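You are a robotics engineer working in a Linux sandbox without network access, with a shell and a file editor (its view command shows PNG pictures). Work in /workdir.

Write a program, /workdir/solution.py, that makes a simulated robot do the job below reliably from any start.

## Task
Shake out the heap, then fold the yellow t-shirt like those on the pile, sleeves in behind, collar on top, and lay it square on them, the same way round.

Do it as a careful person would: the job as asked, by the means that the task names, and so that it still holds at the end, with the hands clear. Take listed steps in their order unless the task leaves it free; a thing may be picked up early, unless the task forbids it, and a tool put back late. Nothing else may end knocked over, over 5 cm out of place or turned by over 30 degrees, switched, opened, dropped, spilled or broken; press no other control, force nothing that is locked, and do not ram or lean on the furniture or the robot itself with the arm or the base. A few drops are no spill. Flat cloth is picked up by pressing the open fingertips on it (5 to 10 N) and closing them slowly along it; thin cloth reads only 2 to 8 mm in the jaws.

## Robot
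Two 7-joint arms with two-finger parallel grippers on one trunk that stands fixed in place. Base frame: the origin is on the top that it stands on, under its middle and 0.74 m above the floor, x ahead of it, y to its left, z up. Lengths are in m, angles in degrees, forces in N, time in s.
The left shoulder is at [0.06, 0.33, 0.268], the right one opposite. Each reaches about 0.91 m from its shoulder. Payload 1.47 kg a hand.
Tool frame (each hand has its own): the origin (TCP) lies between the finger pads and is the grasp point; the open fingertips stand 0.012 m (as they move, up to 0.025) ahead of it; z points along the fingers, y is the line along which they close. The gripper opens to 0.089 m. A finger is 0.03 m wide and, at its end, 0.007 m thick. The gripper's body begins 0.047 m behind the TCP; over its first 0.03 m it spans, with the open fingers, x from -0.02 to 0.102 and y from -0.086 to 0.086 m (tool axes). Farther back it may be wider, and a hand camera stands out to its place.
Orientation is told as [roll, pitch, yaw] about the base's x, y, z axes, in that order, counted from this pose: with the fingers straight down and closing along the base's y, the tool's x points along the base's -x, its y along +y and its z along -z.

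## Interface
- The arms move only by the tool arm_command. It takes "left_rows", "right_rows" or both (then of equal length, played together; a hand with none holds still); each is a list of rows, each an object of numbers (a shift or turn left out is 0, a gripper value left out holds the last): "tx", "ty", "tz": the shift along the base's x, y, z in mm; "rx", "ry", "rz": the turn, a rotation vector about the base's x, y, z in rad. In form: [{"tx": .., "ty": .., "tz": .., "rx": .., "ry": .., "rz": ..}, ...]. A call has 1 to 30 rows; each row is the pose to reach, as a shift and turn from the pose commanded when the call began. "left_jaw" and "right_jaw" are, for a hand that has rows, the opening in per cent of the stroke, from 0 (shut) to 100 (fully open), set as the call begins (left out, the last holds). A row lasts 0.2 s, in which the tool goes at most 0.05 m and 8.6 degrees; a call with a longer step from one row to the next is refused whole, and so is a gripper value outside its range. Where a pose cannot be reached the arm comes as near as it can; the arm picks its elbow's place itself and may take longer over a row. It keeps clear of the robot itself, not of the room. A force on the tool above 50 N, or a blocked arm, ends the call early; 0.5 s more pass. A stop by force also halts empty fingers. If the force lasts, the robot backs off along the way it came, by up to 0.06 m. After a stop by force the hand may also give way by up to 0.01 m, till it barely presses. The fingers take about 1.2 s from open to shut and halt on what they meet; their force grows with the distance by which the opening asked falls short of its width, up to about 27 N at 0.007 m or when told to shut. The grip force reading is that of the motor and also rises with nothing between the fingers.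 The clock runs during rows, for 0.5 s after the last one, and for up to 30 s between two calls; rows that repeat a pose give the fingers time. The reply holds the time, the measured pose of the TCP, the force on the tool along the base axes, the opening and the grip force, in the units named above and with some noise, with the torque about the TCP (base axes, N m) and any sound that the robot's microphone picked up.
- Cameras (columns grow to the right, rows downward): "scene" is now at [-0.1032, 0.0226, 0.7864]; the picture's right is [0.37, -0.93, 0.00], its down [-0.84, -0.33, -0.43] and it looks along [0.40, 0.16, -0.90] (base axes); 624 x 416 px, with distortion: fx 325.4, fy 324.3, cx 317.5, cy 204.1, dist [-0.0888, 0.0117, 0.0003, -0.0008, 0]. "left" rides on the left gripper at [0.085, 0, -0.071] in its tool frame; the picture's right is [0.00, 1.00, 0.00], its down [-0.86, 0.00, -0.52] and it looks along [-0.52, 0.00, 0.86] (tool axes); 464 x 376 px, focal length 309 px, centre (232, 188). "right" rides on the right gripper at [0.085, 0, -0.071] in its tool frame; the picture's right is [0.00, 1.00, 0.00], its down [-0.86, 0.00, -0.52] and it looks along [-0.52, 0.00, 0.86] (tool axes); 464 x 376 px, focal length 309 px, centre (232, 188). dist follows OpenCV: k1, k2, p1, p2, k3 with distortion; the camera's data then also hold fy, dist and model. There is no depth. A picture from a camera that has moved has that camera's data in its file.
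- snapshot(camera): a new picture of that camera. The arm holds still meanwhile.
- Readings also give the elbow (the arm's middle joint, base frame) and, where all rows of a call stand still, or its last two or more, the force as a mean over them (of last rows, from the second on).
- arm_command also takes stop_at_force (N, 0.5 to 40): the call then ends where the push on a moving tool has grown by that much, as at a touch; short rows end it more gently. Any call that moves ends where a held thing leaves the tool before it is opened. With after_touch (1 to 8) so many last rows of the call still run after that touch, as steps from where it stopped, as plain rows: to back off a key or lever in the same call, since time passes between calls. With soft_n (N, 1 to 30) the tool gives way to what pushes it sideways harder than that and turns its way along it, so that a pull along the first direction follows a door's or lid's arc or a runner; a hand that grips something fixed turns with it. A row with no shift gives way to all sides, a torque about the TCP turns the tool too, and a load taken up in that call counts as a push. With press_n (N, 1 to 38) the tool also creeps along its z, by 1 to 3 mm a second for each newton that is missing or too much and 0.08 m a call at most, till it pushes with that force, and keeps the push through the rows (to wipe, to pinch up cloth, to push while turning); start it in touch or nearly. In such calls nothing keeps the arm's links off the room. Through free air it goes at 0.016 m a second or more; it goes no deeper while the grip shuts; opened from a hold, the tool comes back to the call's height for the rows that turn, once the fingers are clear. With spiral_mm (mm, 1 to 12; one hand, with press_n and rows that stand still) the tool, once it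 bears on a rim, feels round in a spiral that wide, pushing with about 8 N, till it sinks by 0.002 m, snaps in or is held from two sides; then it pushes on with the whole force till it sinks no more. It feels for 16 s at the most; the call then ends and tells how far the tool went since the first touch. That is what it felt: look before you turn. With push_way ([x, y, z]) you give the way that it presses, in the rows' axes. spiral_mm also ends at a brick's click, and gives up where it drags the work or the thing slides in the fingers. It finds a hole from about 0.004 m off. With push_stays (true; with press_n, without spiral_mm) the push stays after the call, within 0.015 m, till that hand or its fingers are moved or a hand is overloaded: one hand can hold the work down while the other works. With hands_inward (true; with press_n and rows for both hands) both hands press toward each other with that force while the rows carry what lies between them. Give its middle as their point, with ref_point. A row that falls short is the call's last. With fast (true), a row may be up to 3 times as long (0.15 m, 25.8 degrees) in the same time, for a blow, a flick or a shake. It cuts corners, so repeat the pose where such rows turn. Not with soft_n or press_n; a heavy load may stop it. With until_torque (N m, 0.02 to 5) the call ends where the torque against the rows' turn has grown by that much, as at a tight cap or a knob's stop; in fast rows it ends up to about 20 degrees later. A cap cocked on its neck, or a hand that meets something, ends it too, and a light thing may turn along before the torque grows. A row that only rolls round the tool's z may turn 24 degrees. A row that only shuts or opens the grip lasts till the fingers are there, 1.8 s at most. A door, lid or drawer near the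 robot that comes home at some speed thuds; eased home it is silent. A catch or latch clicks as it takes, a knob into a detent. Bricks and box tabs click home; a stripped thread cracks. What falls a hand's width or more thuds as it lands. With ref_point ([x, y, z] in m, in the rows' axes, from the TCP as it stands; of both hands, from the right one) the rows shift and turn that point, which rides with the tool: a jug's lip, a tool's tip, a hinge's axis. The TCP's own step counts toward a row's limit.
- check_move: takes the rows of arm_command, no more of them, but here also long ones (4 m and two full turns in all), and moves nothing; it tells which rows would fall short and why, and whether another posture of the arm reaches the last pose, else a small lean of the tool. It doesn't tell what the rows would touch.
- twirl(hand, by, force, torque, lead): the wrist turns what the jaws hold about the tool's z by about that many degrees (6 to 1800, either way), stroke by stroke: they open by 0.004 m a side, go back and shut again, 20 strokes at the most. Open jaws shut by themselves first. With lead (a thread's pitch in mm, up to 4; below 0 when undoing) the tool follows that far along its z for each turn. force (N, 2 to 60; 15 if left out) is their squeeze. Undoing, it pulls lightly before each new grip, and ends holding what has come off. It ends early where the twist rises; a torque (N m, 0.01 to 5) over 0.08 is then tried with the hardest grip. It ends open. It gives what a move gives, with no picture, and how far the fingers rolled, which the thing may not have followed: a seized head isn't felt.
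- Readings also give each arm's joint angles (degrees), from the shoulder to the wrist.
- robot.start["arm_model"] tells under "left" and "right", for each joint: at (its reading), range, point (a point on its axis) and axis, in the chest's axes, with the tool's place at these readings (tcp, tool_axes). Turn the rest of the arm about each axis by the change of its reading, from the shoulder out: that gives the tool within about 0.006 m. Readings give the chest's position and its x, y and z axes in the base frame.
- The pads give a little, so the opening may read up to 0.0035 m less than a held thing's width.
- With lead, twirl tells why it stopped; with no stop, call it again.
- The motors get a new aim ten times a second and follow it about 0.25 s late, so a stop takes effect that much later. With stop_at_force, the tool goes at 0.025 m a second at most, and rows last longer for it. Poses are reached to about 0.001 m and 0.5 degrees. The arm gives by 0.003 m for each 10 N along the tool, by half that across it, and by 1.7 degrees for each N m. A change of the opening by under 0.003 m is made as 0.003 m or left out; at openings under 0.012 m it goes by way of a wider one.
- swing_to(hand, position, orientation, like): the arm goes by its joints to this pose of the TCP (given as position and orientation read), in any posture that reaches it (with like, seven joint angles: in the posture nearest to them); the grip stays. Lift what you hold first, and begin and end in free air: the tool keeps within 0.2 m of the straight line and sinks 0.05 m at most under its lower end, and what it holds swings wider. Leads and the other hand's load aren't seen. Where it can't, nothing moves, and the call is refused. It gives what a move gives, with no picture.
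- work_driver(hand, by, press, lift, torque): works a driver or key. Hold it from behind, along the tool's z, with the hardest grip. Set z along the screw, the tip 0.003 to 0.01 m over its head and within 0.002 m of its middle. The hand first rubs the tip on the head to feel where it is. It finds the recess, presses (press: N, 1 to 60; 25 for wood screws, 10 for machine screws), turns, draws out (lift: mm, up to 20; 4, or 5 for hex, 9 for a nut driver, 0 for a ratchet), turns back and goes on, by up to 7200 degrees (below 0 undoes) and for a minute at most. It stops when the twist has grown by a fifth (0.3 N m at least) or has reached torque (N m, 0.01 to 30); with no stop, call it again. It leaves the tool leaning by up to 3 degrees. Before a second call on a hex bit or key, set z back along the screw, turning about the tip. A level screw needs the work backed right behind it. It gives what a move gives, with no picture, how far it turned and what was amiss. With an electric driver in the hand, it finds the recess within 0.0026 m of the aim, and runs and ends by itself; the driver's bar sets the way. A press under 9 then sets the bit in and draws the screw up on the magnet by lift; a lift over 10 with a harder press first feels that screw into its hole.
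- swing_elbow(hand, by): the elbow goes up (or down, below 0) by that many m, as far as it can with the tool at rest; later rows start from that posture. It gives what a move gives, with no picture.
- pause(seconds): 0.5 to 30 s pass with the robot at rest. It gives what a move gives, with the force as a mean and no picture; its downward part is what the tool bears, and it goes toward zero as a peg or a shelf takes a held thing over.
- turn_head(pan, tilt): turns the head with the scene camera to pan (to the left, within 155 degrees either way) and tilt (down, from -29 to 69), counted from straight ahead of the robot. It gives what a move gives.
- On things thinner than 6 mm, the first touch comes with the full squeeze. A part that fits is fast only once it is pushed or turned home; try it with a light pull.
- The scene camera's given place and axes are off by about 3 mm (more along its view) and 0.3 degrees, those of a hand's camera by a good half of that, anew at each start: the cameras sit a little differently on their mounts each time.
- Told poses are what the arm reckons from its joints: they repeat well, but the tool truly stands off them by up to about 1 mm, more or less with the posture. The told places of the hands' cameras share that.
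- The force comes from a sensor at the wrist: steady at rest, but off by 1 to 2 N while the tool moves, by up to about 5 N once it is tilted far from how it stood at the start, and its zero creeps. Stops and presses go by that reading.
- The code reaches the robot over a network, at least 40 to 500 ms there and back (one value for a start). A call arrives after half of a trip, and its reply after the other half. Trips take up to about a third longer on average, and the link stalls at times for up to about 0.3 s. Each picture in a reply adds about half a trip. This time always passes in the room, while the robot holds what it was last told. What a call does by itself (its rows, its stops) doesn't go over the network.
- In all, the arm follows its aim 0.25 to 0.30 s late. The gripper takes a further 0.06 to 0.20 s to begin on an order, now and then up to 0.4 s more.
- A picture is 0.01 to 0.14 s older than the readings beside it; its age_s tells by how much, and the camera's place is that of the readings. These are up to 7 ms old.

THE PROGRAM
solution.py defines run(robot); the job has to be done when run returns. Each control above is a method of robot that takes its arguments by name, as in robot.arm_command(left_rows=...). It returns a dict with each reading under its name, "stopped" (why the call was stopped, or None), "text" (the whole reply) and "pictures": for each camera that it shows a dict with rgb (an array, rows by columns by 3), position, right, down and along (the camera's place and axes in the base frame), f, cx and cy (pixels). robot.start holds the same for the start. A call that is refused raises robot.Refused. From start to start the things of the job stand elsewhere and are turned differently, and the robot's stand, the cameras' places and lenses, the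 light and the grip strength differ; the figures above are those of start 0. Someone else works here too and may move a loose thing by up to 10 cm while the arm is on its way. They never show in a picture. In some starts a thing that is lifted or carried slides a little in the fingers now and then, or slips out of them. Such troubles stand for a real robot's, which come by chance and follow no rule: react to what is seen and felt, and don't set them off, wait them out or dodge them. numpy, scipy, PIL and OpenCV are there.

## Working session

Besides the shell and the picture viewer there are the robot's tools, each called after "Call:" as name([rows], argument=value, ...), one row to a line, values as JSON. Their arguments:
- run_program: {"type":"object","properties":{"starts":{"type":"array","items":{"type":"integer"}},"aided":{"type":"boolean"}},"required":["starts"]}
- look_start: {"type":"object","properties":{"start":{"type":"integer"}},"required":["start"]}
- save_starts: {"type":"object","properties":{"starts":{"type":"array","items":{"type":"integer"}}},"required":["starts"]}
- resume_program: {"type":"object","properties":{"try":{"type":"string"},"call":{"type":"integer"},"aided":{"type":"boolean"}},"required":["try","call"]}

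Start 0 reads:
time_s: 0.0
left_position: [0.3686, 0.386, 0.3077]
left_orientation: [0.0, 0.0, 0.1]
left_wrist_force: [0.0, 0.0, 0.0]
left_ft_torque: [0.0, 0.0, 0.0]
left_finger_gap: 0.0889
left_grip_force: 0.1
left_joint angles: [-36.2, -35.0, 19.5, 133.1, 11.2, 80.5, 158.1]
left_elbow: [-0.032, 0.241, 0.5362]
right_position: [0.5221, -0.0292, 0.2797]
right_orientation: [0.0, -0.2, 0.0]
right_wrist_force: [0.0, 0.0, 0.0]
right_ft_torque: [0.0, 0.0, 0.0]
right_finger_gap: 0.0889
right_grip_force: 0.2
right_joint angles: [7.4, 16.3, 30.3, 90.2, -8.5, 75.7, -141.2]
right_elbow: [0.181, -0.288, 0.536]
chest position: [-0.0, -0.0001, 0.268]
chest axes: [[1.0, 0.0, 0.0], [0.0, 1.0, 0.0], [0.0, 0.0, 1.0]]
head pan, tilt: [21.7, 64.6]
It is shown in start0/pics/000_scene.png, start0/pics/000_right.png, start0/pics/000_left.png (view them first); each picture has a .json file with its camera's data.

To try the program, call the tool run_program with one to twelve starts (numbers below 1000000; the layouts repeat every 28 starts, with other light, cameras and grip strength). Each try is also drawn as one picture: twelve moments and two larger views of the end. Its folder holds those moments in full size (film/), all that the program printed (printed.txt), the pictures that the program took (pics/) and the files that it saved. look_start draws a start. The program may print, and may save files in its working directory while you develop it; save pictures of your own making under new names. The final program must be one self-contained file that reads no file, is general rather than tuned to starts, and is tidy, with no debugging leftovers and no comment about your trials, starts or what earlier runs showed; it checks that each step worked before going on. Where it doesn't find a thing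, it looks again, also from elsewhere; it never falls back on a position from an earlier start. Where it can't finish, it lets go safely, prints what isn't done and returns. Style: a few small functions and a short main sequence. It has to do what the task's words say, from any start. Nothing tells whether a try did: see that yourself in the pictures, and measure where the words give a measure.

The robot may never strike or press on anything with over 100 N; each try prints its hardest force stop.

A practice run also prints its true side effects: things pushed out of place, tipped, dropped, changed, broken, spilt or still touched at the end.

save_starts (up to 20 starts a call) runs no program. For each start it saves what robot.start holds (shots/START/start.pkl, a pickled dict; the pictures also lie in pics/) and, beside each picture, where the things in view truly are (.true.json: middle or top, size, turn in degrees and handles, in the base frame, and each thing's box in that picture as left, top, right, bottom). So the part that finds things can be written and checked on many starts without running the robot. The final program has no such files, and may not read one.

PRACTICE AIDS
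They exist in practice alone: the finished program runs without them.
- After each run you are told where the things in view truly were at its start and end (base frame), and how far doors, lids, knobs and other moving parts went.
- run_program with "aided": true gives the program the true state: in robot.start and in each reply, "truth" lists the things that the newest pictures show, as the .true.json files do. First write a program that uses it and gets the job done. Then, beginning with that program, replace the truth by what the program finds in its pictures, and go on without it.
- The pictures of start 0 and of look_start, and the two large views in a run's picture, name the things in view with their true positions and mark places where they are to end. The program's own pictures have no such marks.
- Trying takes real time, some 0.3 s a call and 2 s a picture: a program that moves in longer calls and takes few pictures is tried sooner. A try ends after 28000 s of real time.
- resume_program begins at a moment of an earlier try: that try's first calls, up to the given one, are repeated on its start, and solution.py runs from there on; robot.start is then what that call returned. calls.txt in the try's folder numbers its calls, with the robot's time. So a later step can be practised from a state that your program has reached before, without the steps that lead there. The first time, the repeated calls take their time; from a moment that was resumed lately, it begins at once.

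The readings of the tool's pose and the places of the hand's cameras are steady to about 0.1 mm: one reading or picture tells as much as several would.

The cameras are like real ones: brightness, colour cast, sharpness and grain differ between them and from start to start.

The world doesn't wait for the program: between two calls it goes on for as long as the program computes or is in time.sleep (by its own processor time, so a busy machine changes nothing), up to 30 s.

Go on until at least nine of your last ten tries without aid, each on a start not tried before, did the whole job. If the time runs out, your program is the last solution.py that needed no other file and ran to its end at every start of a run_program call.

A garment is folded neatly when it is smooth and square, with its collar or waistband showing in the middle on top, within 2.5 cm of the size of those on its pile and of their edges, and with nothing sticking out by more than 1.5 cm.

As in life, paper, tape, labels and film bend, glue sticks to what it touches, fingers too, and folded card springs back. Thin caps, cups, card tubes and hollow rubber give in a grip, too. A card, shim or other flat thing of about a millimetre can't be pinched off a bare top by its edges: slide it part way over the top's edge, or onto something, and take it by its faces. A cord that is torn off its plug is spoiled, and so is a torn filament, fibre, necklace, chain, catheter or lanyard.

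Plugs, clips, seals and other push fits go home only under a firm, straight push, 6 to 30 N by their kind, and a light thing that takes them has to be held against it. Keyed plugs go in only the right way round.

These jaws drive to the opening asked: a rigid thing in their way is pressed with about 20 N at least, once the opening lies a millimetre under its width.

```bash
cd /workdir; ls -laR . | head -50; cat start0/pics/*.json; nproc; free -g; python3 -c "import cv2, scipy, numpy; print(cv2.__version__, scipy.__version__, numpy.__version__)"; pip list 2>/dev/null
```

```text
.:
total 16
drwxr-xr-x  4 agent agent 4096 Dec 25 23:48 .
drwxr-xr-x 22 root  root  4096 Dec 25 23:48 ..
drwxr-xr-x  2 agent agent 4096 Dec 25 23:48 pics
drwxr-xr-x  3 agent agent 4096 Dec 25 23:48 start0

./pics:
total 8
drwxr-xr-x 2 agent agent 4096 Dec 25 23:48 .
drwxr-xr-x 4 agent agent 4096 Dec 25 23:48 ..

./start0:
total 12
drwxr-xr-x 3 agent agent 4096 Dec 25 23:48 .
drwxr-xr-x 4 agent agent 4096 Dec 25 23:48 ..
drwxr-xr-x 2 agent agent 4096 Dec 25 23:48 pics

./start0/pics:
total 864
drwxr-xr-x 2 agent agent   4096 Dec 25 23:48 .
drwxr-xr-x 3 agent agent   4096 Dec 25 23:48 ..
-rw-r--r-- 1 agent agent    197 Jan  1  1970 000_left.json
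-rw-r--r-- 1 agent agent 237923 Jan  1  1970 000_left.png
-rw-r--r-- 1 agent agent    196 Jan  1  1970 000_right.json
-rw-r--r-- 1 agent agent 221480 Jan  1  1970 000_right.png
-rw-r--r-- 1 agent agent    278 Jan  1  1970 000_scene.json
-rw-r--r-- 1 agent agent 395012 Jan  1  1970 000_scene.png
{"position": [0.2831, 0.3862, 0.3791], "right": [-0.0014, 1.0, -0.0013], "down": [0.8571, 0.0019, 0.5151], "along": [0.5151, -0.0004, -0.8571], "f": 308.6, "cx": 232.0, "cy": 188.0, "age_s": 0.031}{"position": [0.4363, -0.0291, 0.3501], "right": [-0.0005, 1.0, -0.0012], "down": [0.8555, 0.001, 0.5177], "along": [0.5177, -0.0008, -0.8555], "f": 308.6, "cx": 232.0, "cy": 188.0, "age_s": 0.02}{"position": [-0.1032, 0.0226, 0.7864], "right": [0.3703, -0.9289, 0.0], "down": [-0.8391, -0.3345, -0.4289], "along": [0.3984, 0.1588, -0.9034], "f": 325.4, "cx": 317.5, "cy": 204.1, "fy": 324.3, "dist": [-0.0888, 0.0117, 0.0003, -0.0008, 0], "model": "radial", "age_s": 0.045}2
               total        used        free      shared  buff/cache   available
Mem:               3           0           3           0           0           3
Swap:              0           0           0
4.12.0 1.16.1 2.3.5
```

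View /workdir/start0/pics/000_scene.png

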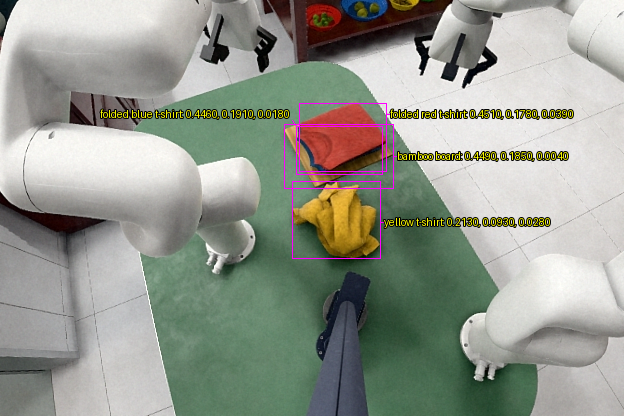

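View /workdir/start0/pics/000_right.png

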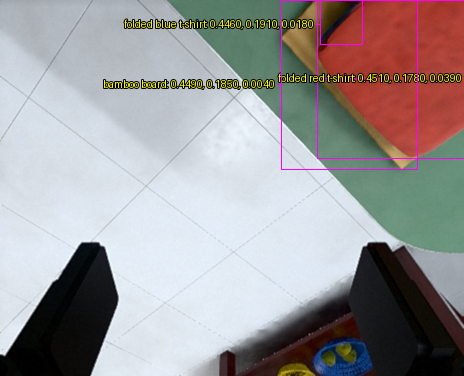

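View /workdir/start0/pics/000_left.png

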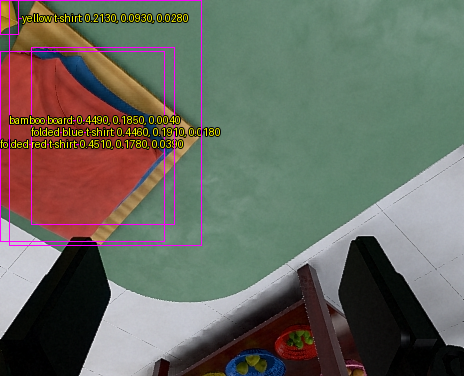

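Call:
save_starts(starts=[0,1,2,3,4,5,6,7,8,9,10,11,12,13,14,15,16,17,18,19])

```text
shots/0: start.pkl, pics/000_scene.true.json, pics/000_right.true.json, pics/000_left.true.json
shots/1: start.pkl, pics/000_scene.true.json, pics/000_right.true.json, pics/000_left.true.json
shots/2: start.pkl, pics/000_scene.true.json, pics/000_right.true.json, pics/000_left.true.json
shots/3: start.pkl, pics/000_scene.true.json, pics/000_right.true.json, pics/000_left.true.json
shots/4: start.pkl, pics/000_scene.true.json, pics/000_right.true.json, pics/000_left.true.json
shots/5: start.pkl, pics/000_scene.true.json, pics/000_right.true.json, pics/000_left.true.json
shots/6: start.pkl, pics/000_scene.true.json, pics/000_right.true.json, pics/000_left.true.json
shots/7: start.pkl, pics/000_scene.true.json, pics/000_right.true.json, pics/000_left.true.json
shots/8: start.pkl, pics/000_scene.true.json, pics/000_right.true.json, pics/000_left.true.json
shots/9: start.pkl, pics/000_scene.true.json, pics/000_right.true.json, pics/000_left.true.json
shots/10: start.pkl, pics/000_scene.true.json, pics/000_right.true.json, pics/000_left.true.json
shots/11: start.pkl, pics/000_scene.true.json, pics/000_right.true.json, pics/000_left.true.json
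shots/12: start.pkl, pics/000_scene.true.json, pics/000_right.true.json, pics/000_left.true.json
shots/13: start.pkl, pics/000_scene.true.json, pics/000_right.true.json, pics/000_left.true.json
shots/14: start.pkl, pics/000_scene.true.json, pics/000_right.true.json, pics/000_left.true.json
shots/15: start.pkl, pics/000_scene.true.json, pics/000_right.true.json, pics/000_left.true.json
shots/16: start.pkl, pics/000_scene.true.json, pics/000_right.true.json, pics/000_left.true.json
shots/17: start.pkl, pics/000_scene.true.json, pics/000_right.true.json, pics/000_left.true.json
shots/18: start.pkl, pics/000_scene.true.json, pics/000_right.true.json, pics/000_left.true.json
shots/19: start.pkl, pics/000_scene.true.json, pics/000_right.true.json, pics/000_left.true.json
```

Call:
save_starts(starts=[20,21,22,23,24,25,26,27])

```text
shots/20: start.pkl, pics/000_scene.true.json, pics/000_right.true.json, pics/000_left.true.json
shots/21: start.pkl, pics/000_scene.true.json, pics/000_right.true.json, pics/000_left.true.json
shots/22: start.pkl, pics/000_scene.true.json, pics/000_right.true.json, pics/000_left.true.json
shots/23: start.pkl, pics/000_scene.true.json, pics/000_right.true.json, pics/000_left.true.json
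shots/24: start.pkl, pics/000_scene.true.json, pics/000_right.true.json, pics/000_left.true.json
shots/25: start.pkl, pics/000_scene.true.json, pics/000_right.true.json, pics/000_left.true.json
shots/26: start.pkl, pics/000_scene.true.json, pics/000_right.true.json, pics/000_left.true.json
shots/27: start.pkl, pics/000_scene.true.json, pics/000_right.true.json, pics/000_left.true.json
```

Call:
look_start(start=1)

```text
time_s: 0.0
left_position: [0.4086, 0.2174, 0.3284]
left_orientation: [-0.1, 0.0, 0.0]
left_wrist_force: [0.0, 0.0, 0.0]
left_ft_torque: [0.0, 0.0, 0.0]
left_finger_gap: 0.0887
left_grip_force: 0.0
left_joint angles: [70.7, -31.0, -40.4, 121.3, -19.5, 83.7, -143.1]
left_elbow: [0.053, 0.4511, 0.54]
right_position: [0.4488, -0.2222, 0.2653]
right_orientation: [0.0, 0.0, 0.0]
right_wrist_force: [0.0, 0.0, 0.0]
right_ft_torque: [0.0, 0.0, 0.0]
right_finger_gap: 0.0887
right_grip_force: 0.1
right_joint angles: [92.4, -37.3, -61.7, 123.4, -33.0, 78.6, -136.2]
right_elbow: [0.1132, -0.4862, 0.5159]
chest position: [-0.0, -0.0, 0.2681]
chest axes: [[1.0, 0.0, 0.0], [0.0, 1.0, 0.0], [0.0, 0.0, 1.0]]
head pan, tilt: [-1.0, 67.5]
pictures: runs/003_start1/pics/000_scene.png, runs/003_start1/pics/000_right.png, runs/003_start1/pics/000_left.png
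```

```bash
cd /workdir; cat shots/0/pics/000_scene.true.json; echo; cat shots/1/pics/000_scene.true.json; echo; python3 -c "
import pickle,pprint
d=pickle.load(open('shots/0/start.pkl','rb'))
for k,v in d.items():
    if k=='pictures':
        for c,p in v.items(): print(c,{a:(b if a!='rgb' else b.shape) for a,b in p.items()})
    else: print(k,':',v)
"
mkdir -p tmp; python3 -c "
import cv2,numpy as np
for j in range(0,28,9):
    ims=[cv2.imread(f'shots/{i}/pics/000_scene.png') for i in range(j,min(28,j+9))]
    ims=[cv2.resize(i,(624,416)) for i in ims]
    for k,i in enumerate(ims): cv2.putText(i,str(j+k),(10,30),0,1,(0,0,255),2)
    while len(ims)<9: ims.append(np.zeros_like(ims[0]))
    cv2.imwrite(f'tmp/m{j}.png',np.vstack([np.hstack(ims[r*3:r*3+3]) for r in range(3)]))
"
```

```text
{"time_s": 0.0, "things": [{"name": "yellow t-shirt", "centre": [0.213, 0.093, 0.028], "corners": [[0.124, 0.049, 0.038], [0.188, -0.025, 0.013], [0.318, 0.132, 0.011], [0.2, 0.218, 0.008]], "top_z": 0.073, "own_corners": [[0.227, 0.029, 0.002], [0.291, 0.095, 0.002], [0.3, 0.135, 0.001], [0.162, 0.015, 0.001]], "lies_open": 0.2, "neck": [0.184, 0.19, 0.002], "box": [292, 181, 380, 258]}, {"name": "folded red t-shirt", "centre": [0.451, 0.178, 0.039], "size": [0.189, 0.229, 0.021], "yaw": 49.0, "tilt": 0, "foot_top_z": [0.029, 0.05], "box": [299, 103, 386, 171]}, {"name": "folded blue t-shirt", "centre": [0.446, 0.191, 0.018], "size": [0.189, 0.229, 0.021], "yaw": 46.0, "tilt": 0, "foot_top_z": [0.006, 0.03], "box": [296, 126, 382, 174]}, {"name": "bamboo board", "centre": [0.449, 0.185, 0.004], "size": [0.22, 0.25, 0.008], "yaw": 48.0, "tilt": 0, "foot_top_z": [0.0, 0.008], "box": [284, 124, 393, 188]}]}
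{"time_s": 0.0, "things": [{"name": "yellow t-shirt", "centre": [0.229, 0.05, 0.028], "corners": [[0.165, -0.027, 0.038], [0.255, -0.067, 0.013], [0.308, 0.129, 0.011], [0.165, 0.159, 0.008]], "top_z": 0.073, "own_corners": [[0.268, -0.002, 0.002], [0.298, 0.085, 0.002], [0.29, 0.125, 0.001], [0.214, -0.042, 0.001]], "lies_open": 0.21, "neck": [0.162, 0.127, 0.002], "box": [250, 157, 344, 235]}, {"name": "folded red t-shirt", "centre": [0.495, 0.1, 0.039], "size": [0.189, 0.229, 0.021], "yaw": 44.0, "tilt": 0, "foot_top_z": [0.029, 0.05], "box": [229, 65, 326, 143]}, {"name": "folded blue t-shirt", "centre": [0.495, 0.114, 0.018], "size": [0.189, 0.229, 0.021], "yaw": 41.0, "tilt": 0, "foot_top_z": [0.006, 0.03], "box": [228, 103, 323, 148]}, {"name": "bamboo board", "centre": [0.493, 0.107, 0.004], "size": [0.22, 0.25, 0.008], "yaw": 42.0, "tilt": 0, "foot_top_z": [0.0, 0.008], "box": [215, 100, 337, 165]}]}
stopped : None
text : time_s: 0.0
left_position: [0.3686, 0.386, 0.3077]
left_orientation: [0.0, 0.0, 0.1]
left_wrist_force: [0.0, 0.0, 0.0]
left_ft_torque: [0.0, 0.0, 0.0]
left_finger_gap: 0.0889
left_grip_force: 0.1
left_joint angles: [-36.2, -35.0, 19.5, 133.1, 11.2, 80.5, 158.1]
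left_elbow: [-0.032, 0.241, 0.5362]
right_position: [0.5221, -0.0292, 0.2797]
right_orientation: [0.0, -0.2, 0.0]
right_wrist_force: [0.0, 0.0, 0.0]
right_ft_torque: [0.0, 0.0, 0.0]
right_finger_gap: 0.0889
right_grip_force: 0.2
right_joint angles: [7.4, 16.3, 30.3, 90.2, -8.5, 75.7, -141.2]
right_elbow: [0.181, -0.288, 0.536]
chest position: [-0.0, -0.0001, 0.268]
chest axes: [[1.0, 0.0, 0.0], [0.0, 1.0, 0.0], [0.0, 0.0, 1.0]]
head pan, tilt: [21.7, 64.6]
time_s : 0.0
left_position : [0.3686, 0.386, 0.3077]
left_orientation : [0.0, 0.0, 0.1]
left_wrist_force : [0.0, 0.0, 0.0]
left_ft_torque : [0.0, 0.0, 0.0]
left_finger_gap : 0.0889
left_grip_force : 0.1
left_joint angles : [-36.2, -35.0, 19.5, 133.1, 11.2, 80.5, 158.1]
left_elbow : [-0.032, 0.241, 0.5362]
right_position : [0.5221, -0.0292, 0.2797]
right_orientation : [0.0, -0.2, 0.0]
right_wrist_force : [0.0, 0.0, 0.0]
right_ft_torque : [0.0, 0.0, 0.0]
right_finger_gap : 0.0889
right_grip_force : 0.2
right_joint angles : [7.4, 16.3, 30.3, 90.2, -8.5, 75.7, -141.2]
right_elbow : [0.181, -0.288, 0.536]
chest position : [-0.0, -0.0001, 0.268]
chest axes : [[1.0, 0.0, 0.0], [0.0, 1.0, 0.0], [0.0, 0.0, 1.0]]
head pan, tilt : [21.7, 64.6]
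scene {'position': array([-0.1032,  0.0226,  0.7864]), 'right': array([ 0.3703, -0.9289,  0.    ]), 'down': array([-0.8391, -0.3345, -0.4289]), 'along': array([ 0.3984,  0.1588, -0.9034]), 'f': 325.4, 'cx': 317.5, 'cy': 204.1, 'fy': 324.3, 'dist': array([-0.0888,  0.0117,  0.0003, -0.0008,  0.    ]), 'model': 'radial', 'age_s': 0.045, 'rgb': (416, 624, 3)}
right {'position': array([ 0.4363, -0.0291,  0.3501]), 'right': array([-5.0e-04,  1.0e+00, -1.2e-03]), 'down': array([0.8555, 0.001 , 0.5177]), 'along': array([ 5.177e-01, -8.000e-04, -8.555e-01]), 'f': 308.6, 'cx': 232.0, 'cy': 188.0, 'age_s': 0.02, 'rgb': (376, 464, 3)}
left {'position': array([0.2831, 0.3862, 0.3791]), 'right': array([-0.0014,  1.    , -0.0013]), 'down': array([0.8571, 0.0019, 0.5151]), 'along': array([ 5.151e-01, -4.000e-04, -8.571e-01]), 'f': 308.6, 'cx': 232.0, 'cy': 188.0, 'age_s': 0.031, 'rgb': (376, 464, 3)}
arm_model : {'left': {'at': [-36.22, -34.98, 19.46, 133.14, 11.19, 80.5, 158.1], 'range': [[-175.0, 175.0], [-116.0, 118.0], [-175.0, 175.0], [-3.0, 181.0], [-175.0, 175.0], [-95.0, 178.0], [-175.0, 175.0]], 'point': [[0.06, 0.33, 0.0], [0.06, 0.33, 0.0], [-0.0755, 0.2307, 0.2401], [-0.0325, 0.2406, 0.2685], [0.2981, 0.3577, 0.2867], [0.2981, 0.3577, 0.2867], [0.3686, 0.386, 0.1896]], 'axis': [[0.0, 0.0, -1.0], [-0.5909, 0.8068, 0.0], [0.4625, 0.3388, -0.8193], [-0.337, 0.9219, 0.191], [-0.9147, -0.3686, 0.1658], [-0.3739, 0.9275, -0.0004], [0.0005, 0.0006, 1.0]], 'slides': [False, False, False, False, False, False, False], 'tcp': [0.3685, 0.3859, 0.0398], 'tool_axes': [[-1.0, -0.001, 0.0005], [-0.001, 1.0, -0.0006], [-0.0005, -0.0006, -1.0]]}, 'right': {'at': [7.38, 16.33, 30.31, 90.19, -8.54, 75.66, -141.19], 'range': [[-175.0, 175.0], [-116.0, 118.0], [-175.0, 175.0], [-3.0, 181.0], [-175.0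, 175.0], [-95.0, 178.0], [-175.0, 175.0]], 'point': [[0.06, -0.33, 0.0], [0.06, -0.33, 0.0], [0.1417, -0.3194, 0.2812], [0.1814, -0.2875, 0.2685], [0.4621, -0.0767, 0.2585], [0.4621, -0.0767, 0.2585], [0.5216, -0.0292, 0.1617]], 'axis': [[0.0, 0.0, 1.0], [-0.1285, 0.9917, 0.0], [0.2788, 0.0361, 0.9597], [-0.5913, 0.7939, 0.1419], [0.7558, 0.6069, -0.246], [-0.6265, 0.7794, -0.0021], [0.0027, -0.0006, -1.0]], 'slides': [False, False, False, False, False, False, False], 'tcp': [0.522, -0.0293, 0.0119], 'tool_axes': [[-1.0, 0.0002, -0.0027], [0.0002, 1.0, -0.0006], [0.0027, -0.0006, -1.0]]}}
```

View /workdir/tmp/m0.png

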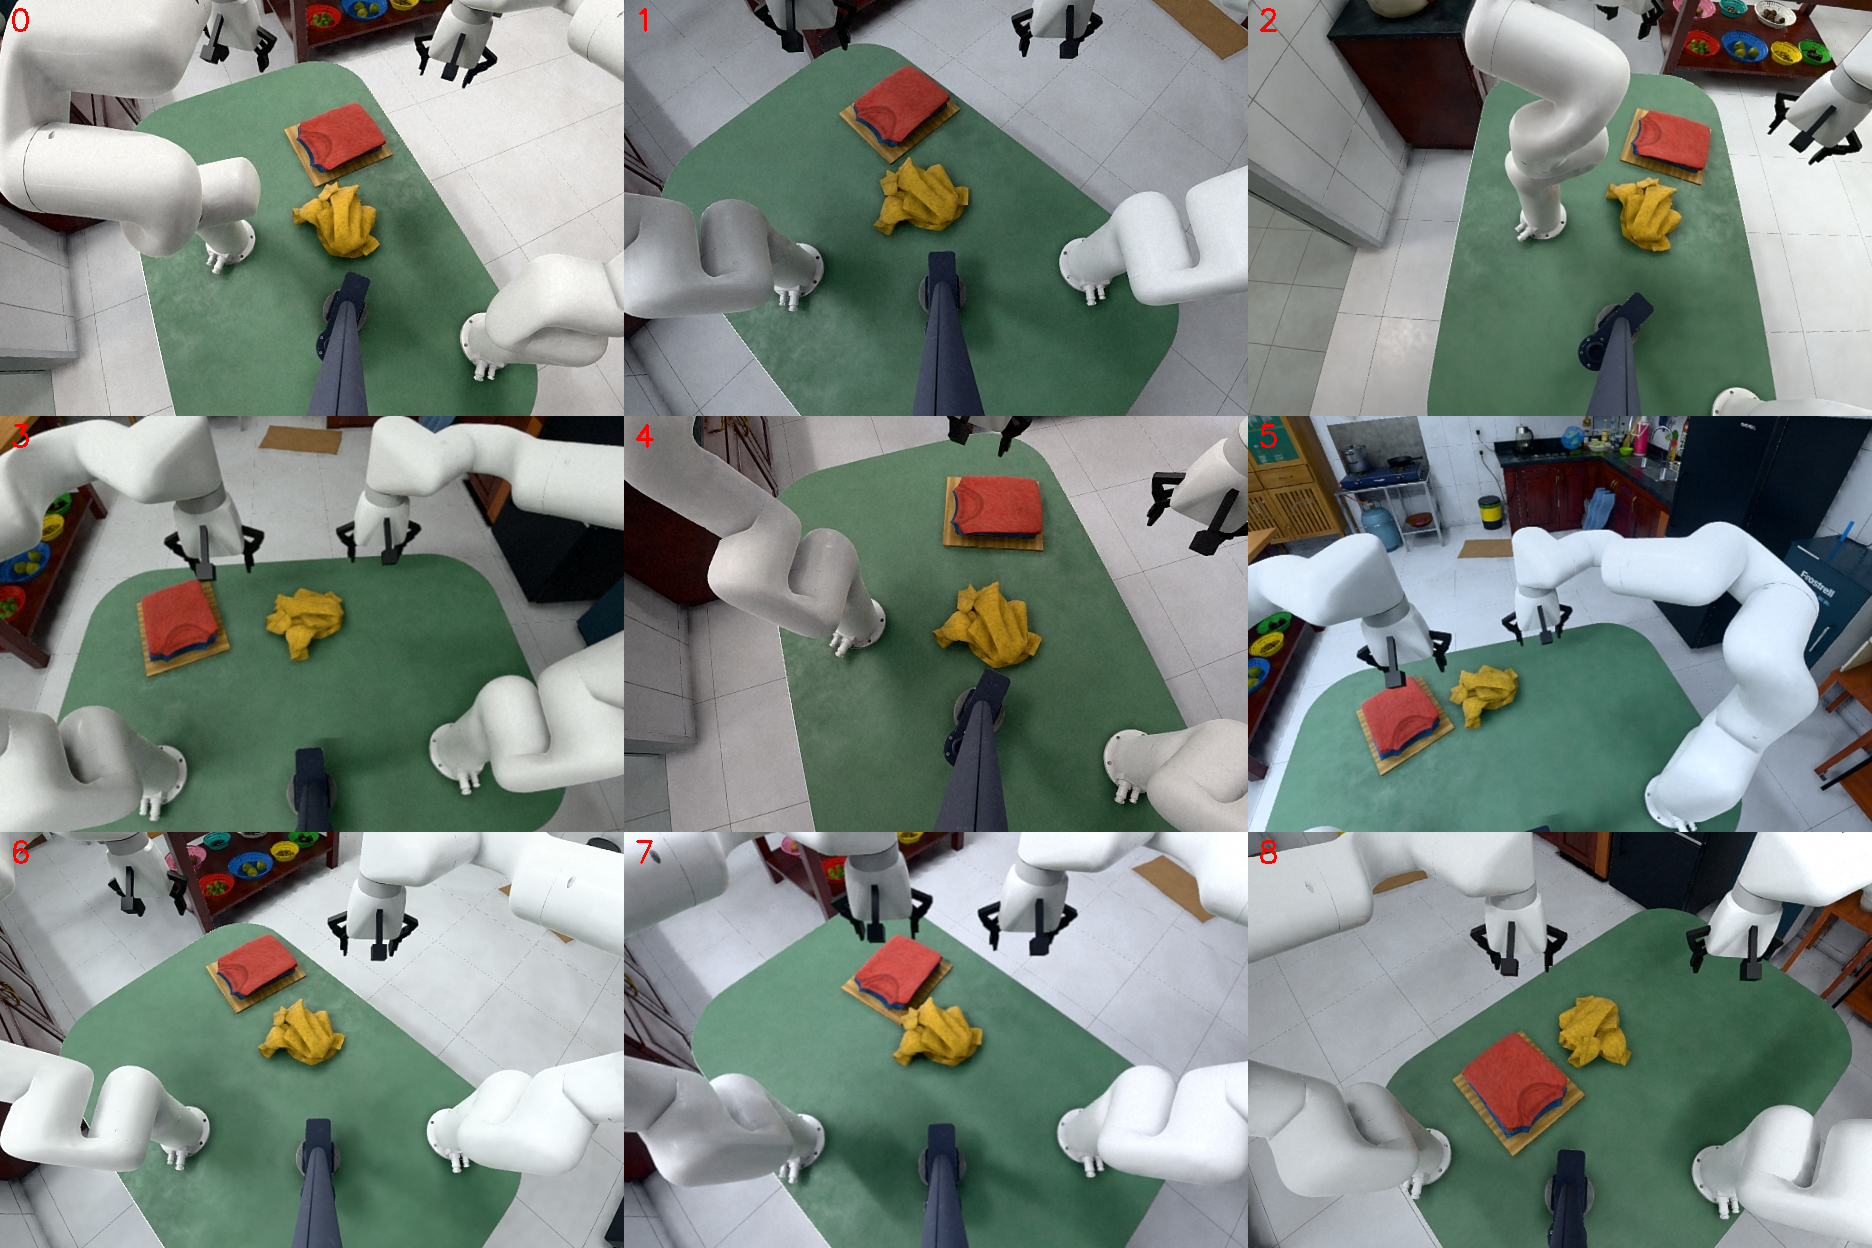

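View /workdir/tmp/m9.png

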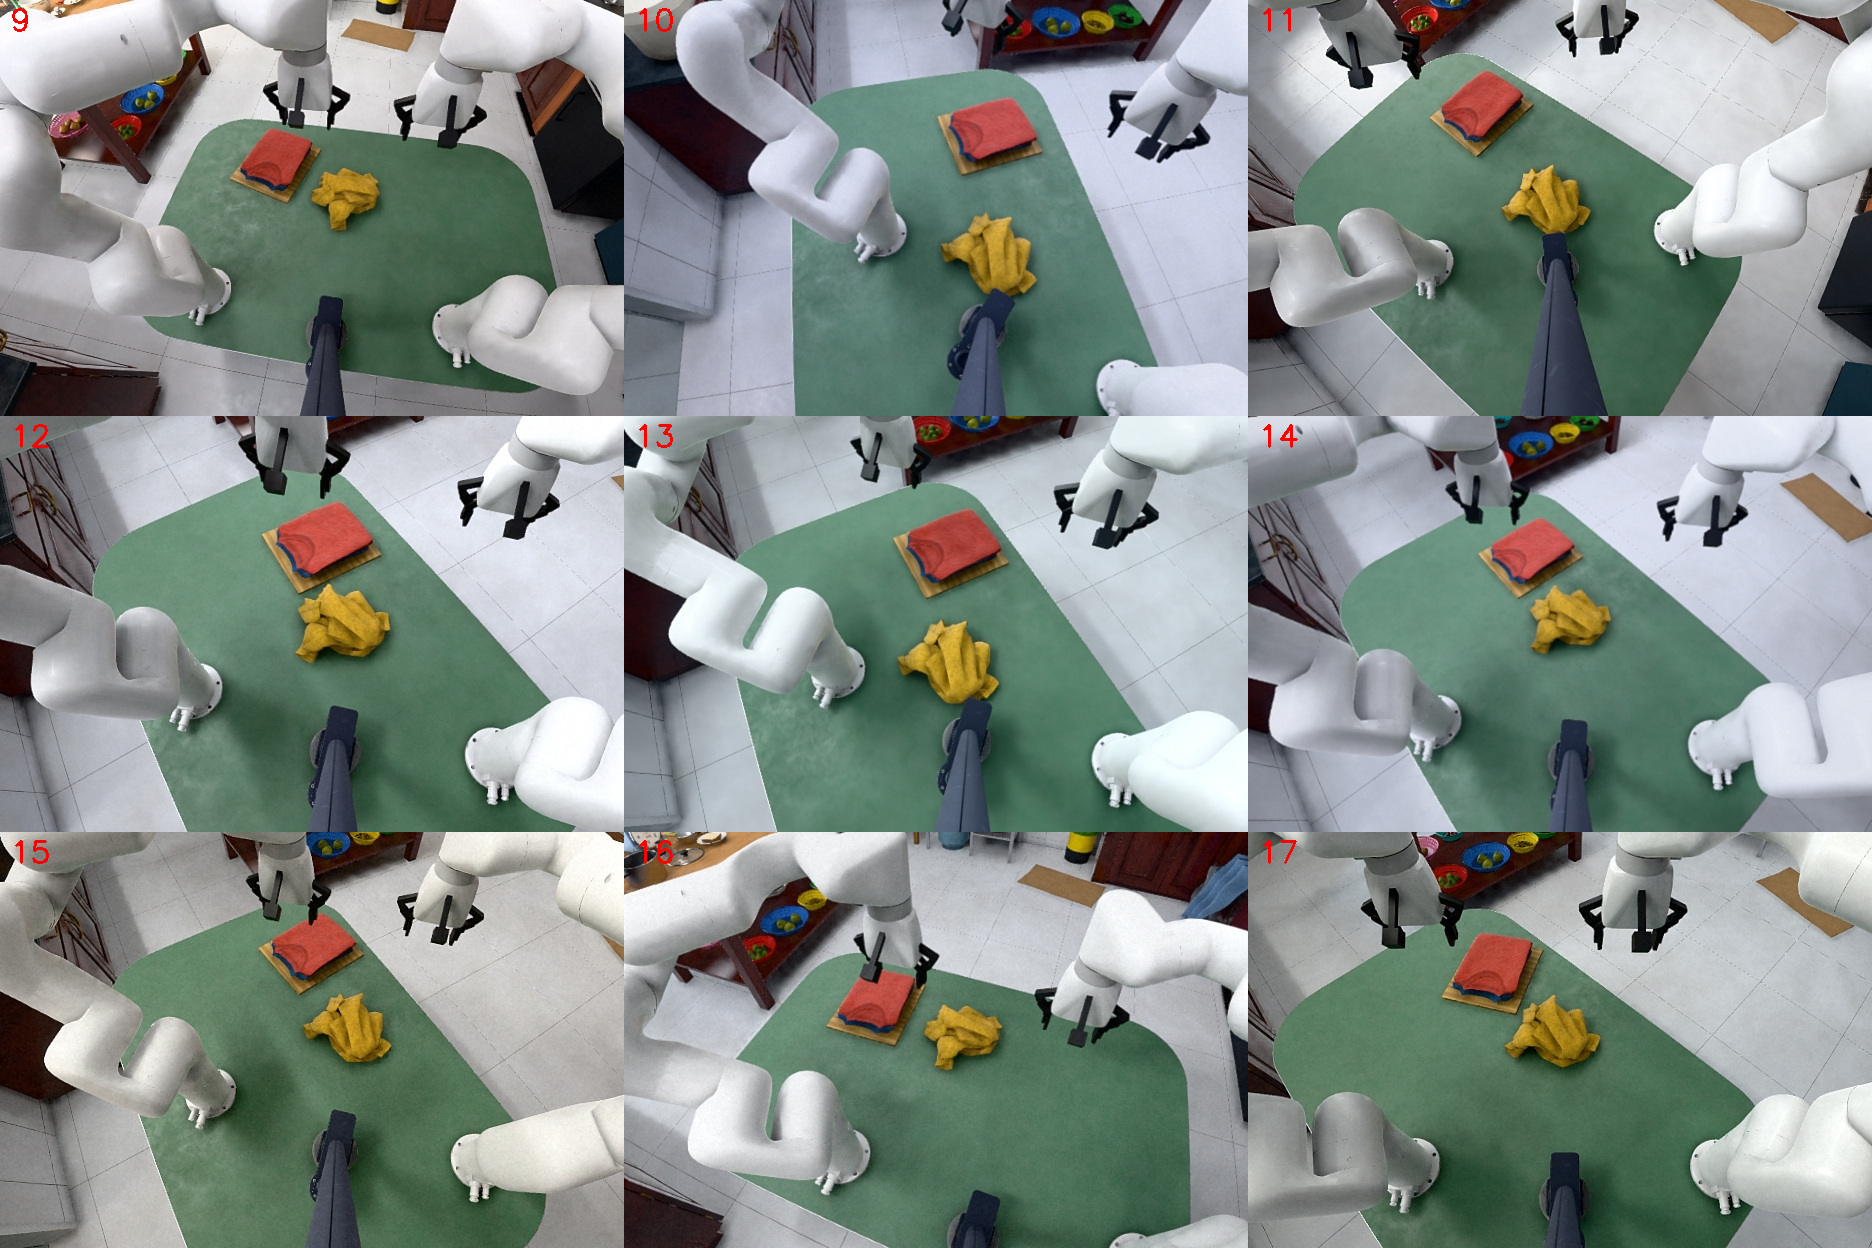

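View /workdir/tmp/m18.png

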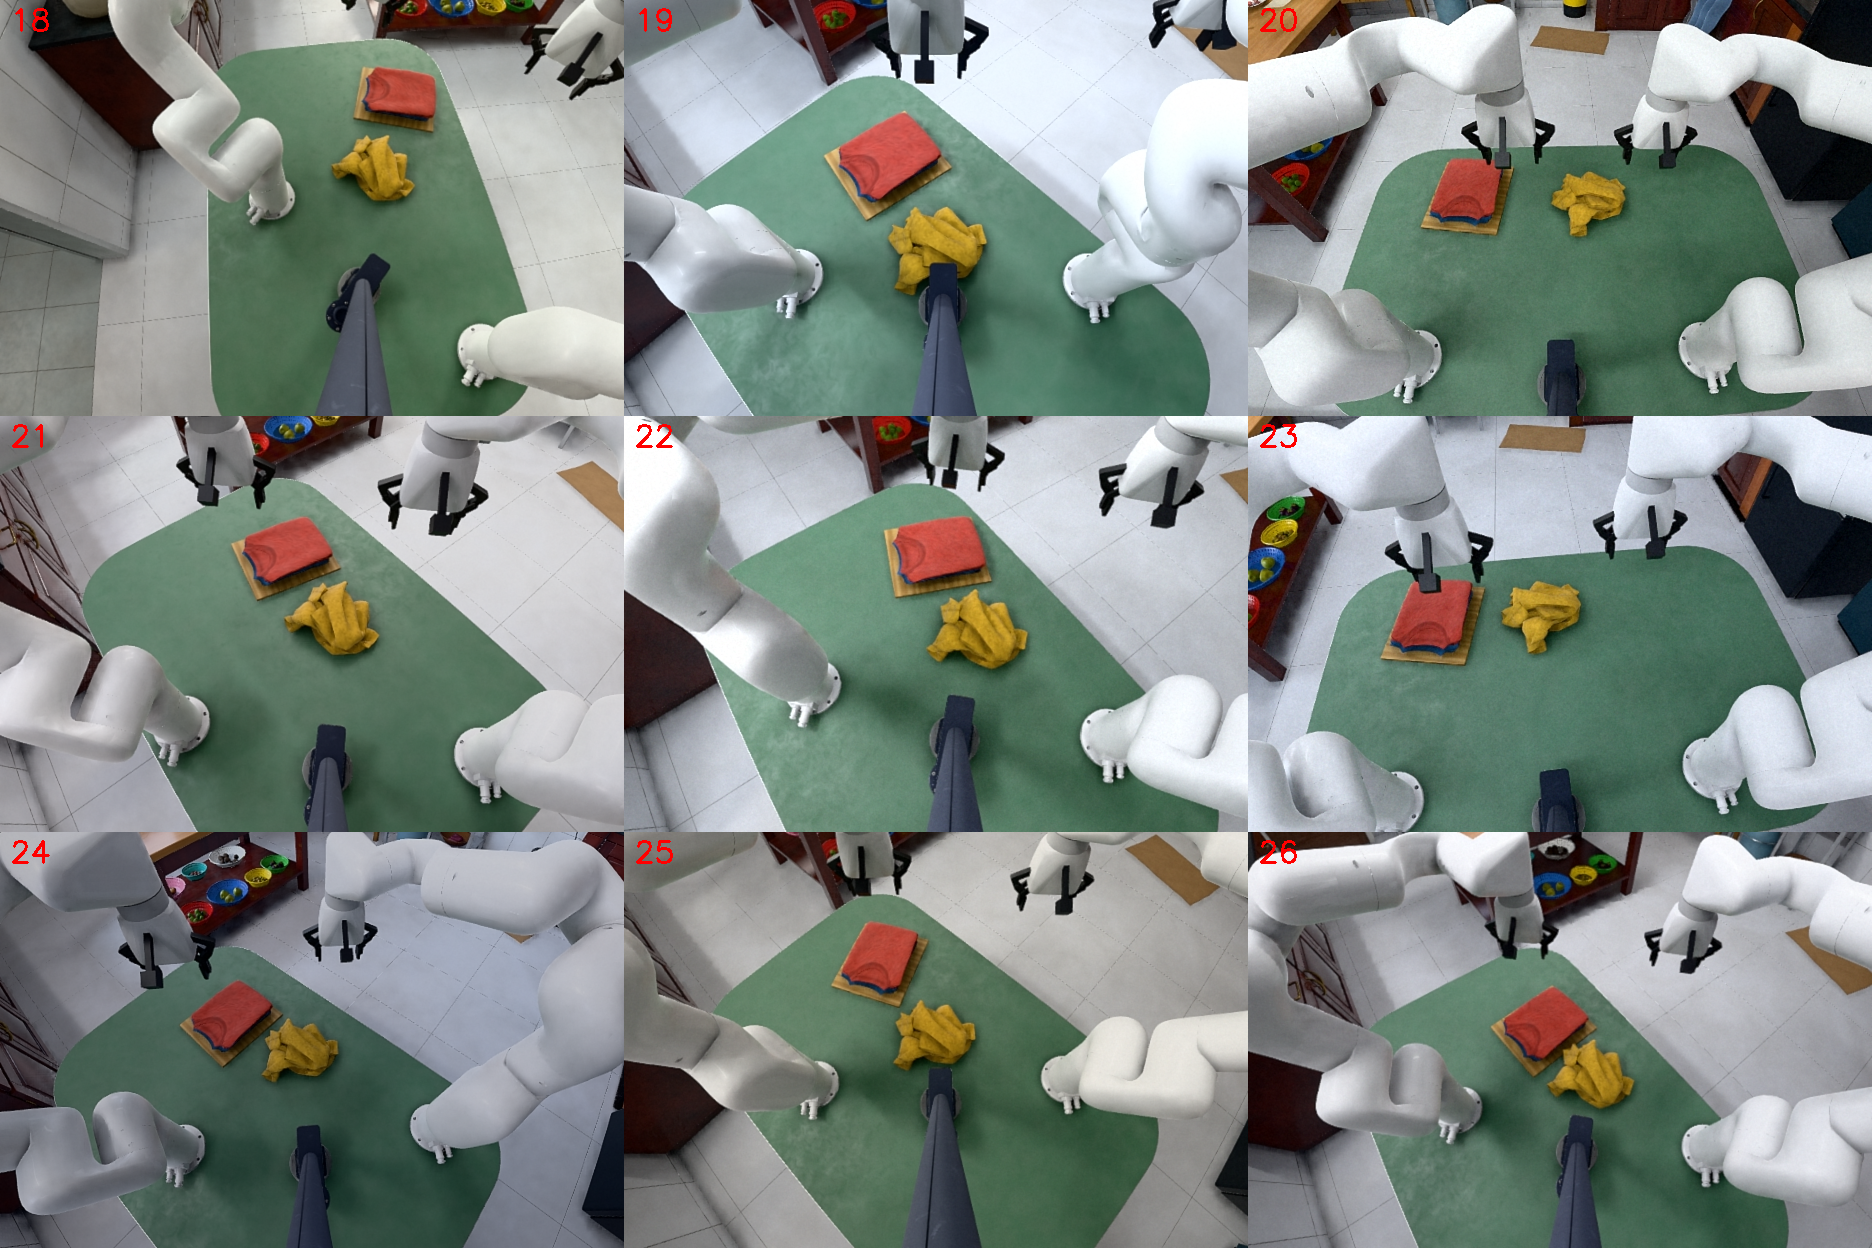

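```bash
cd /workdir; cat > tmp/geo.py <<'EOF'
import cv2,numpy as np,pickle,json
def proj(cam,P):
    P=np.asarray(P,float)-np.asarray(cam['position'])
    x=P@np.asarray(cam['right']);y=P@np.asarray(cam['down']);z=P@np.asarray(cam['along'])
    z=np.where(z<1e-3,1e-3,z)
    x=x/z;y=y/z
    if 'dist' in cam:
        k1,k2,p1,p2,k3=cam['dist'];r=np.minimum(x*x+y*y,3)
        s=1+k1*r+k2*r*r+k3*r**3
        x,y=x*s+2*p1*x*y+p2*(r+2*x*x),y*s+p1*(r+2*y*y)+2*p2*x*y
    return np.stack([cam['cx']+cam['f']*x,cam['cy']+cam.get('fy',cam['f'])*y],-1)
def ortho(cam,x0=-0.3,x1=0.8,y0=-0.7,y1=0.7,res=0.002,z=0,rgb=None):
    xs=np.arange(x1,x0,-res);ys=np.arange(y1,y0,-res)
    X,Y=np.meshgrid(xs,ys,indexing='ij')
    uv=proj(cam,np.stack([X,Y,X*0+z],-1)).astype(np.float32)
    return cv2.remap(cam['rgb'] if rgb is None else rgb,uv[...,0],uv[...,1],cv2.INTER_CUBIC)
def loadcam(p):
    c=json.load(open(p.replace('.png','.json')));c['rgb']=cv2.imread(p)[...,::-1].copy();return c
EOF
python3 -c "
import sys;sys.path.insert(0,'tmp')
from geo import *
ims=[]
for i in range(28):
    d=pickle.load(open(f'shots/{i}/start.pkl','rb'))
    t=json.load(open(f'shots/{i}/pics/000_scene.true.json'))['things']
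    t={a['name']:a for a in t}
    y=t['yellow t-shirt'];r=t['folded red t-shirt'];b=t['bamboo board']
    oc=np.array(y['own_corners']);n=np.array(y['neck']);c=np.array(y['centre'])
    v=n-c
    print(i,c,'neckdir %.0f %.3f'%(np.degrees(np.arctan2(v[1],v[0])),np.hypot(*v[:2])),y['top_z'],y['lies_open'],r['centre'],r['yaw'],r['size'],b['yaw'],len(t),np.round(d['pictures']['scene']['position'],2),d['pictures']['scene']['rgb'].shape,d['pictures']['scene']['f'],d['pictures']['left']['f'],d['head pan, tilt'])
    o=ortho(d['pictures']['scene'],res=0.003)[...,::-1].copy()
    cv2.putText(o,str(i),(10,30),0,1,(0,0,255),2)
    for g in np.arange(-0.6,0.81,0.2):
        cv2.line(o,(0,int((0.8-g)/0.003)),(1000,int((0.8-g)/0.003)),(255,255,0),1)
        cv2.line(o,(int((0.7-g)/0.003),0),(int((0.7-g)/0.003),1000),(255,255,0),1)
    ims.append(o)
for j in (0,16):
    s=ims[j:j+16]
    cv2.imwrite(f'tmp/o{j}.png',np.vstack([np.hstack(s[r*4:r*4+4]) for r in range(len(s)//4)]))
"
```

```text
0 [0.213 0.093 0.028] neckdir 107 0.101 0.073 0.2 [0.451, 0.178, 0.039] 49.0 [0.189, 0.229, 0.021] 48.0 4 [-0.1   0.02  0.79] (416, 624, 3) 325.4 308.6 [21.7, 64.6]
1 [0.229 0.05  0.028] neckdir 131 0.102 0.073 0.21 [0.495, 0.1, 0.039] 44.0 [0.189, 0.229, 0.021] 42.0 4 [-0.1  -0.    0.78] (416, 624, 3) 348.7 308.6 [-1.0, 67.5]
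2 [0.276 0.153 0.028] neckdir 103 0.103 0.073 0.21 [0.507, 0.25, 0.039] 29.0 [0.189, 0.229, 0.021] 27.0 4 [-0.12  0.04  0.79] (416, 624, 3) 309.3 308.6 [47.3, 64.6]
3 [ 0.437 -0.016  0.028] neckdir 169 0.102 0.073 0.2 [0.459, 0.33, 0.039] 109.0 [0.189, 0.229, 0.021] 108.0 4 [-0.09 -0.01  0.8 ] (416, 624, 3) 345.7 308.6 [-4.6, 56.1]
4 [0.184 0.061 0.028] neckdir 133 0.102 0.073 0.2 [0.481, 0.177, 0.039] 25.0 [0.189, 0.229, 0.021] 24.0 4 [-0.11  0.03  0.78] (416, 624, 3) 366.2 308.6 [27.5, 68.8]
5 [0.505 0.079 0.028] neckdir 157 0.102 0.073 0.2 [0.482, 0.331, 0.039] 117.0 [0.189, 0.229, 0.021] 115.0 4 [-0.08 -0.02  0.81] (416, 624, 3) 298.3 308.6 [-15.8, 42.4]
6 [0.331 0.049 0.028] neckdir 118 0.102 0.073 0.2 [0.569, 0.199, 0.039] 36.0 [0.189, 0.229, 0.021] 35.0 4 [-0.1   0.    0.79] (416, 624, 3) 317.4 308.6 [0.5, 61.5]
7 [0.327 0.007 0.028] neckdir 126 0.102 0.073 0.2 [0.532, 0.112, 0.039] 55.0 [0.189, 0.229, 0.021] 54.0 4 [-0.1  -0.    0.79] (416, 624, 3) 336.4 308.6 [-1.3, 61.8]
8 [ 0.412 -0.04   0.028] neckdir -128 0.103 0.073 0.2 [0.248, 0.143, 0.039] 137.0 [0.189, 0.229, 0.021] 135.0 4 [-0.09  0.    0.79] (416, 624, 3) 349.1 308.6 [3.2, 58.4]
9 [ 0.416 -0.006  0.028] neckdir 175 0.101 0.073 0.2 [0.521, 0.239, 0.039] 74.0 [0.189, 0.229, 0.021] 73.0 4 [-0.09  0.01  0.79] (416, 624, 3) 293.1 308.6 [9.0, 59.1]
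10 [0.162 0.069 0.028] neckdir 121 0.102 0.073 0.2 [0.487, 0.258, 0.039] 54.0 [0.189, 0.229, 0.021] 52.0 4 [-0.11  0.04  0.79] (416, 624, 3) 330.0 308.6 [34.1, 63.6]
11 [0.187 0.007 0.028] neckdir 100 0.102 0.073 0.21 [0.528, 0.171, 0.039] 43.0 [0.189, 0.229, 0.021] 42.0 4 [-0.11 -0.01  0.78] (416, 624, 3) 303.3 308.6 [-7.5, 69.6]
12 [0.288 0.046 0.028] neckdir 147 0.103 0.073 0.21 [0.521, 0.14, 0.039] 43.0 [0.189, 0.229, 0.021] 42.0 4 [-0.1   0.01  0.79] (416, 624, 3) 364.1 308.6 [13.1, 63.1]
13 [0.161 0.086 0.028] neckdir 112 0.103 0.073 0.21 [0.477, 0.183, 0.039] 46.0 [0.189, 0.229, 0.021] 45.0 4 [-0.1   0.02  0.79] (416, 624, 3) 351.2 308.6 [18.5, 63.8]
14 [0.365 0.04  0.028] neckdir 145 0.103 0.073 0.21 [0.597, 0.171, 0.039] 46.0 [0.189, 0.229, 0.021] 45.0 4 [-0.09  0.01  0.79] (416, 624, 3) 332.1 308.6 [5.5, 59.3]
15 [0.321 0.035 0.028] neckdir 109 0.102 0.073 0.21 [0.567, 0.201, 0.039] 53.0 [0.189, 0.229, 0.021] 52.0 4 [-0.1   0.02  0.79] (416, 624, 3) 324.5 308.6 [14.2, 63.3]
16 [0.48  0.184 0.028] neckdir 174 0.101 0.073 0.2 [0.511, 0.462, 0.039] 93.0 [0.189, 0.229, 0.021] 92.0 4 [-0.09  0.03  0.8 ] (416, 624, 3) 348.3 308.6 [21.0, 53.2]
17 [0.394 0.033 0.028] neckdir 116 0.102 0.073 0.2 [0.616, 0.203, 0.039] 76.0 [0.189, 0.229, 0.021] 75.0 4 [-0.09  0.    0.79] (416, 624, 3) 360.5 308.6 [0.4, 58.4]
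18 [0.305 0.151 0.028] neckdir 131 0.101 0.073 0.2 [0.573, 0.233, 0.039] 27.0 [0.189, 0.229, 0.021] 26.0 4 [-0.12  0.03  0.78] (416, 624, 3) 302.5 308.6 [37.2, 68.8]
19 [0.131 0.019 0.028] neckdir 147 0.101 0.073 0.21 [0.361, 0.139, 0.039] 37.0 [0.189, 0.229, 0.021] 36.0 4 [-0.1   0.    0.78] (416, 624, 3) 353.4 308.6 [0.9, 66.2]
20 [ 0.484 -0.093  0.028] neckdir 162 0.101 0.073 0.2 [0.524, 0.258, 0.039] 84.0 [0.189, 0.229, 0.021] 82.0 4 [-0.09 -0.    0.8 ] (416, 624, 3) 334.6 308.6 [-1.6, 54.1]
21 [0.36  0.02  0.028] neckdir 103 0.103 0.073 0.2 [0.56, 0.171, 0.039] 33.0 [0.189, 0.229, 0.021] 32.0 4 [-0.09  0.01  0.79] (416, 624, 3) 353.4 308.6 [6.4, 60.1]
22 [ 0.255 -0.014  0.028] neckdir 129 0.102 0.073 0.21 [0.464, 0.116, 0.039] 23.0 [0.189, 0.229, 0.021] 22.0 4 [-0.1   0.01  0.79] (416, 624, 3) 357.6 308.6 [10.1, 64.2]
23 [ 0.5   -0.009  0.028] neckdir 169 0.102 0.073 0.2 [0.516, 0.275, 0.039] 81.0 [0.189, 0.229, 0.021] 79.0 4 [-0.09 -0.01  0.8 ] (416, 624, 3) 368.2 308.6 [-6.3, 54.4]
24 [0.315 0.013 0.028] neckdir 131 0.102 0.073 0.21 [0.453, 0.214, 0.039] 45.0 [0.189, 0.229, 0.021] 43.0 4 [-0.09 -0.01  0.79] (416, 624, 3) 296.7 308.6 [-5.0, 59.4]
25 [0.187 0.019 0.028] neckdir 135 0.103 0.073 0.2 [0.441, 0.168, 0.039] 71.0 [0.189, 0.229, 0.021] 70.0 4 [-0.1  -0.    0.78] (416, 624, 3) 300.4 308.6 [-1.0, 69.2]
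26 [ 0.214 -0.011  0.028] neckdir 121 0.103 0.073 0.21 [0.355, 0.147, 0.039] 51.0 [0.189, 0.229, 0.021] 50.0 4 [-0.1   0.01  0.79] (416, 624, 3) 293.6 308.6 [9.4, 61.0]
27 [ 0.413 -0.088  0.028] neckdir 145 0.102 0.073 0.2 [0.466, 0.262, 0.039] 66.0 [0.189, 0.229, 0.021] 65.0 4 [-0.09 -0.    0.8 ] (416, 624, 3) 331.1 308.6 [-2.2, 57.1]
```

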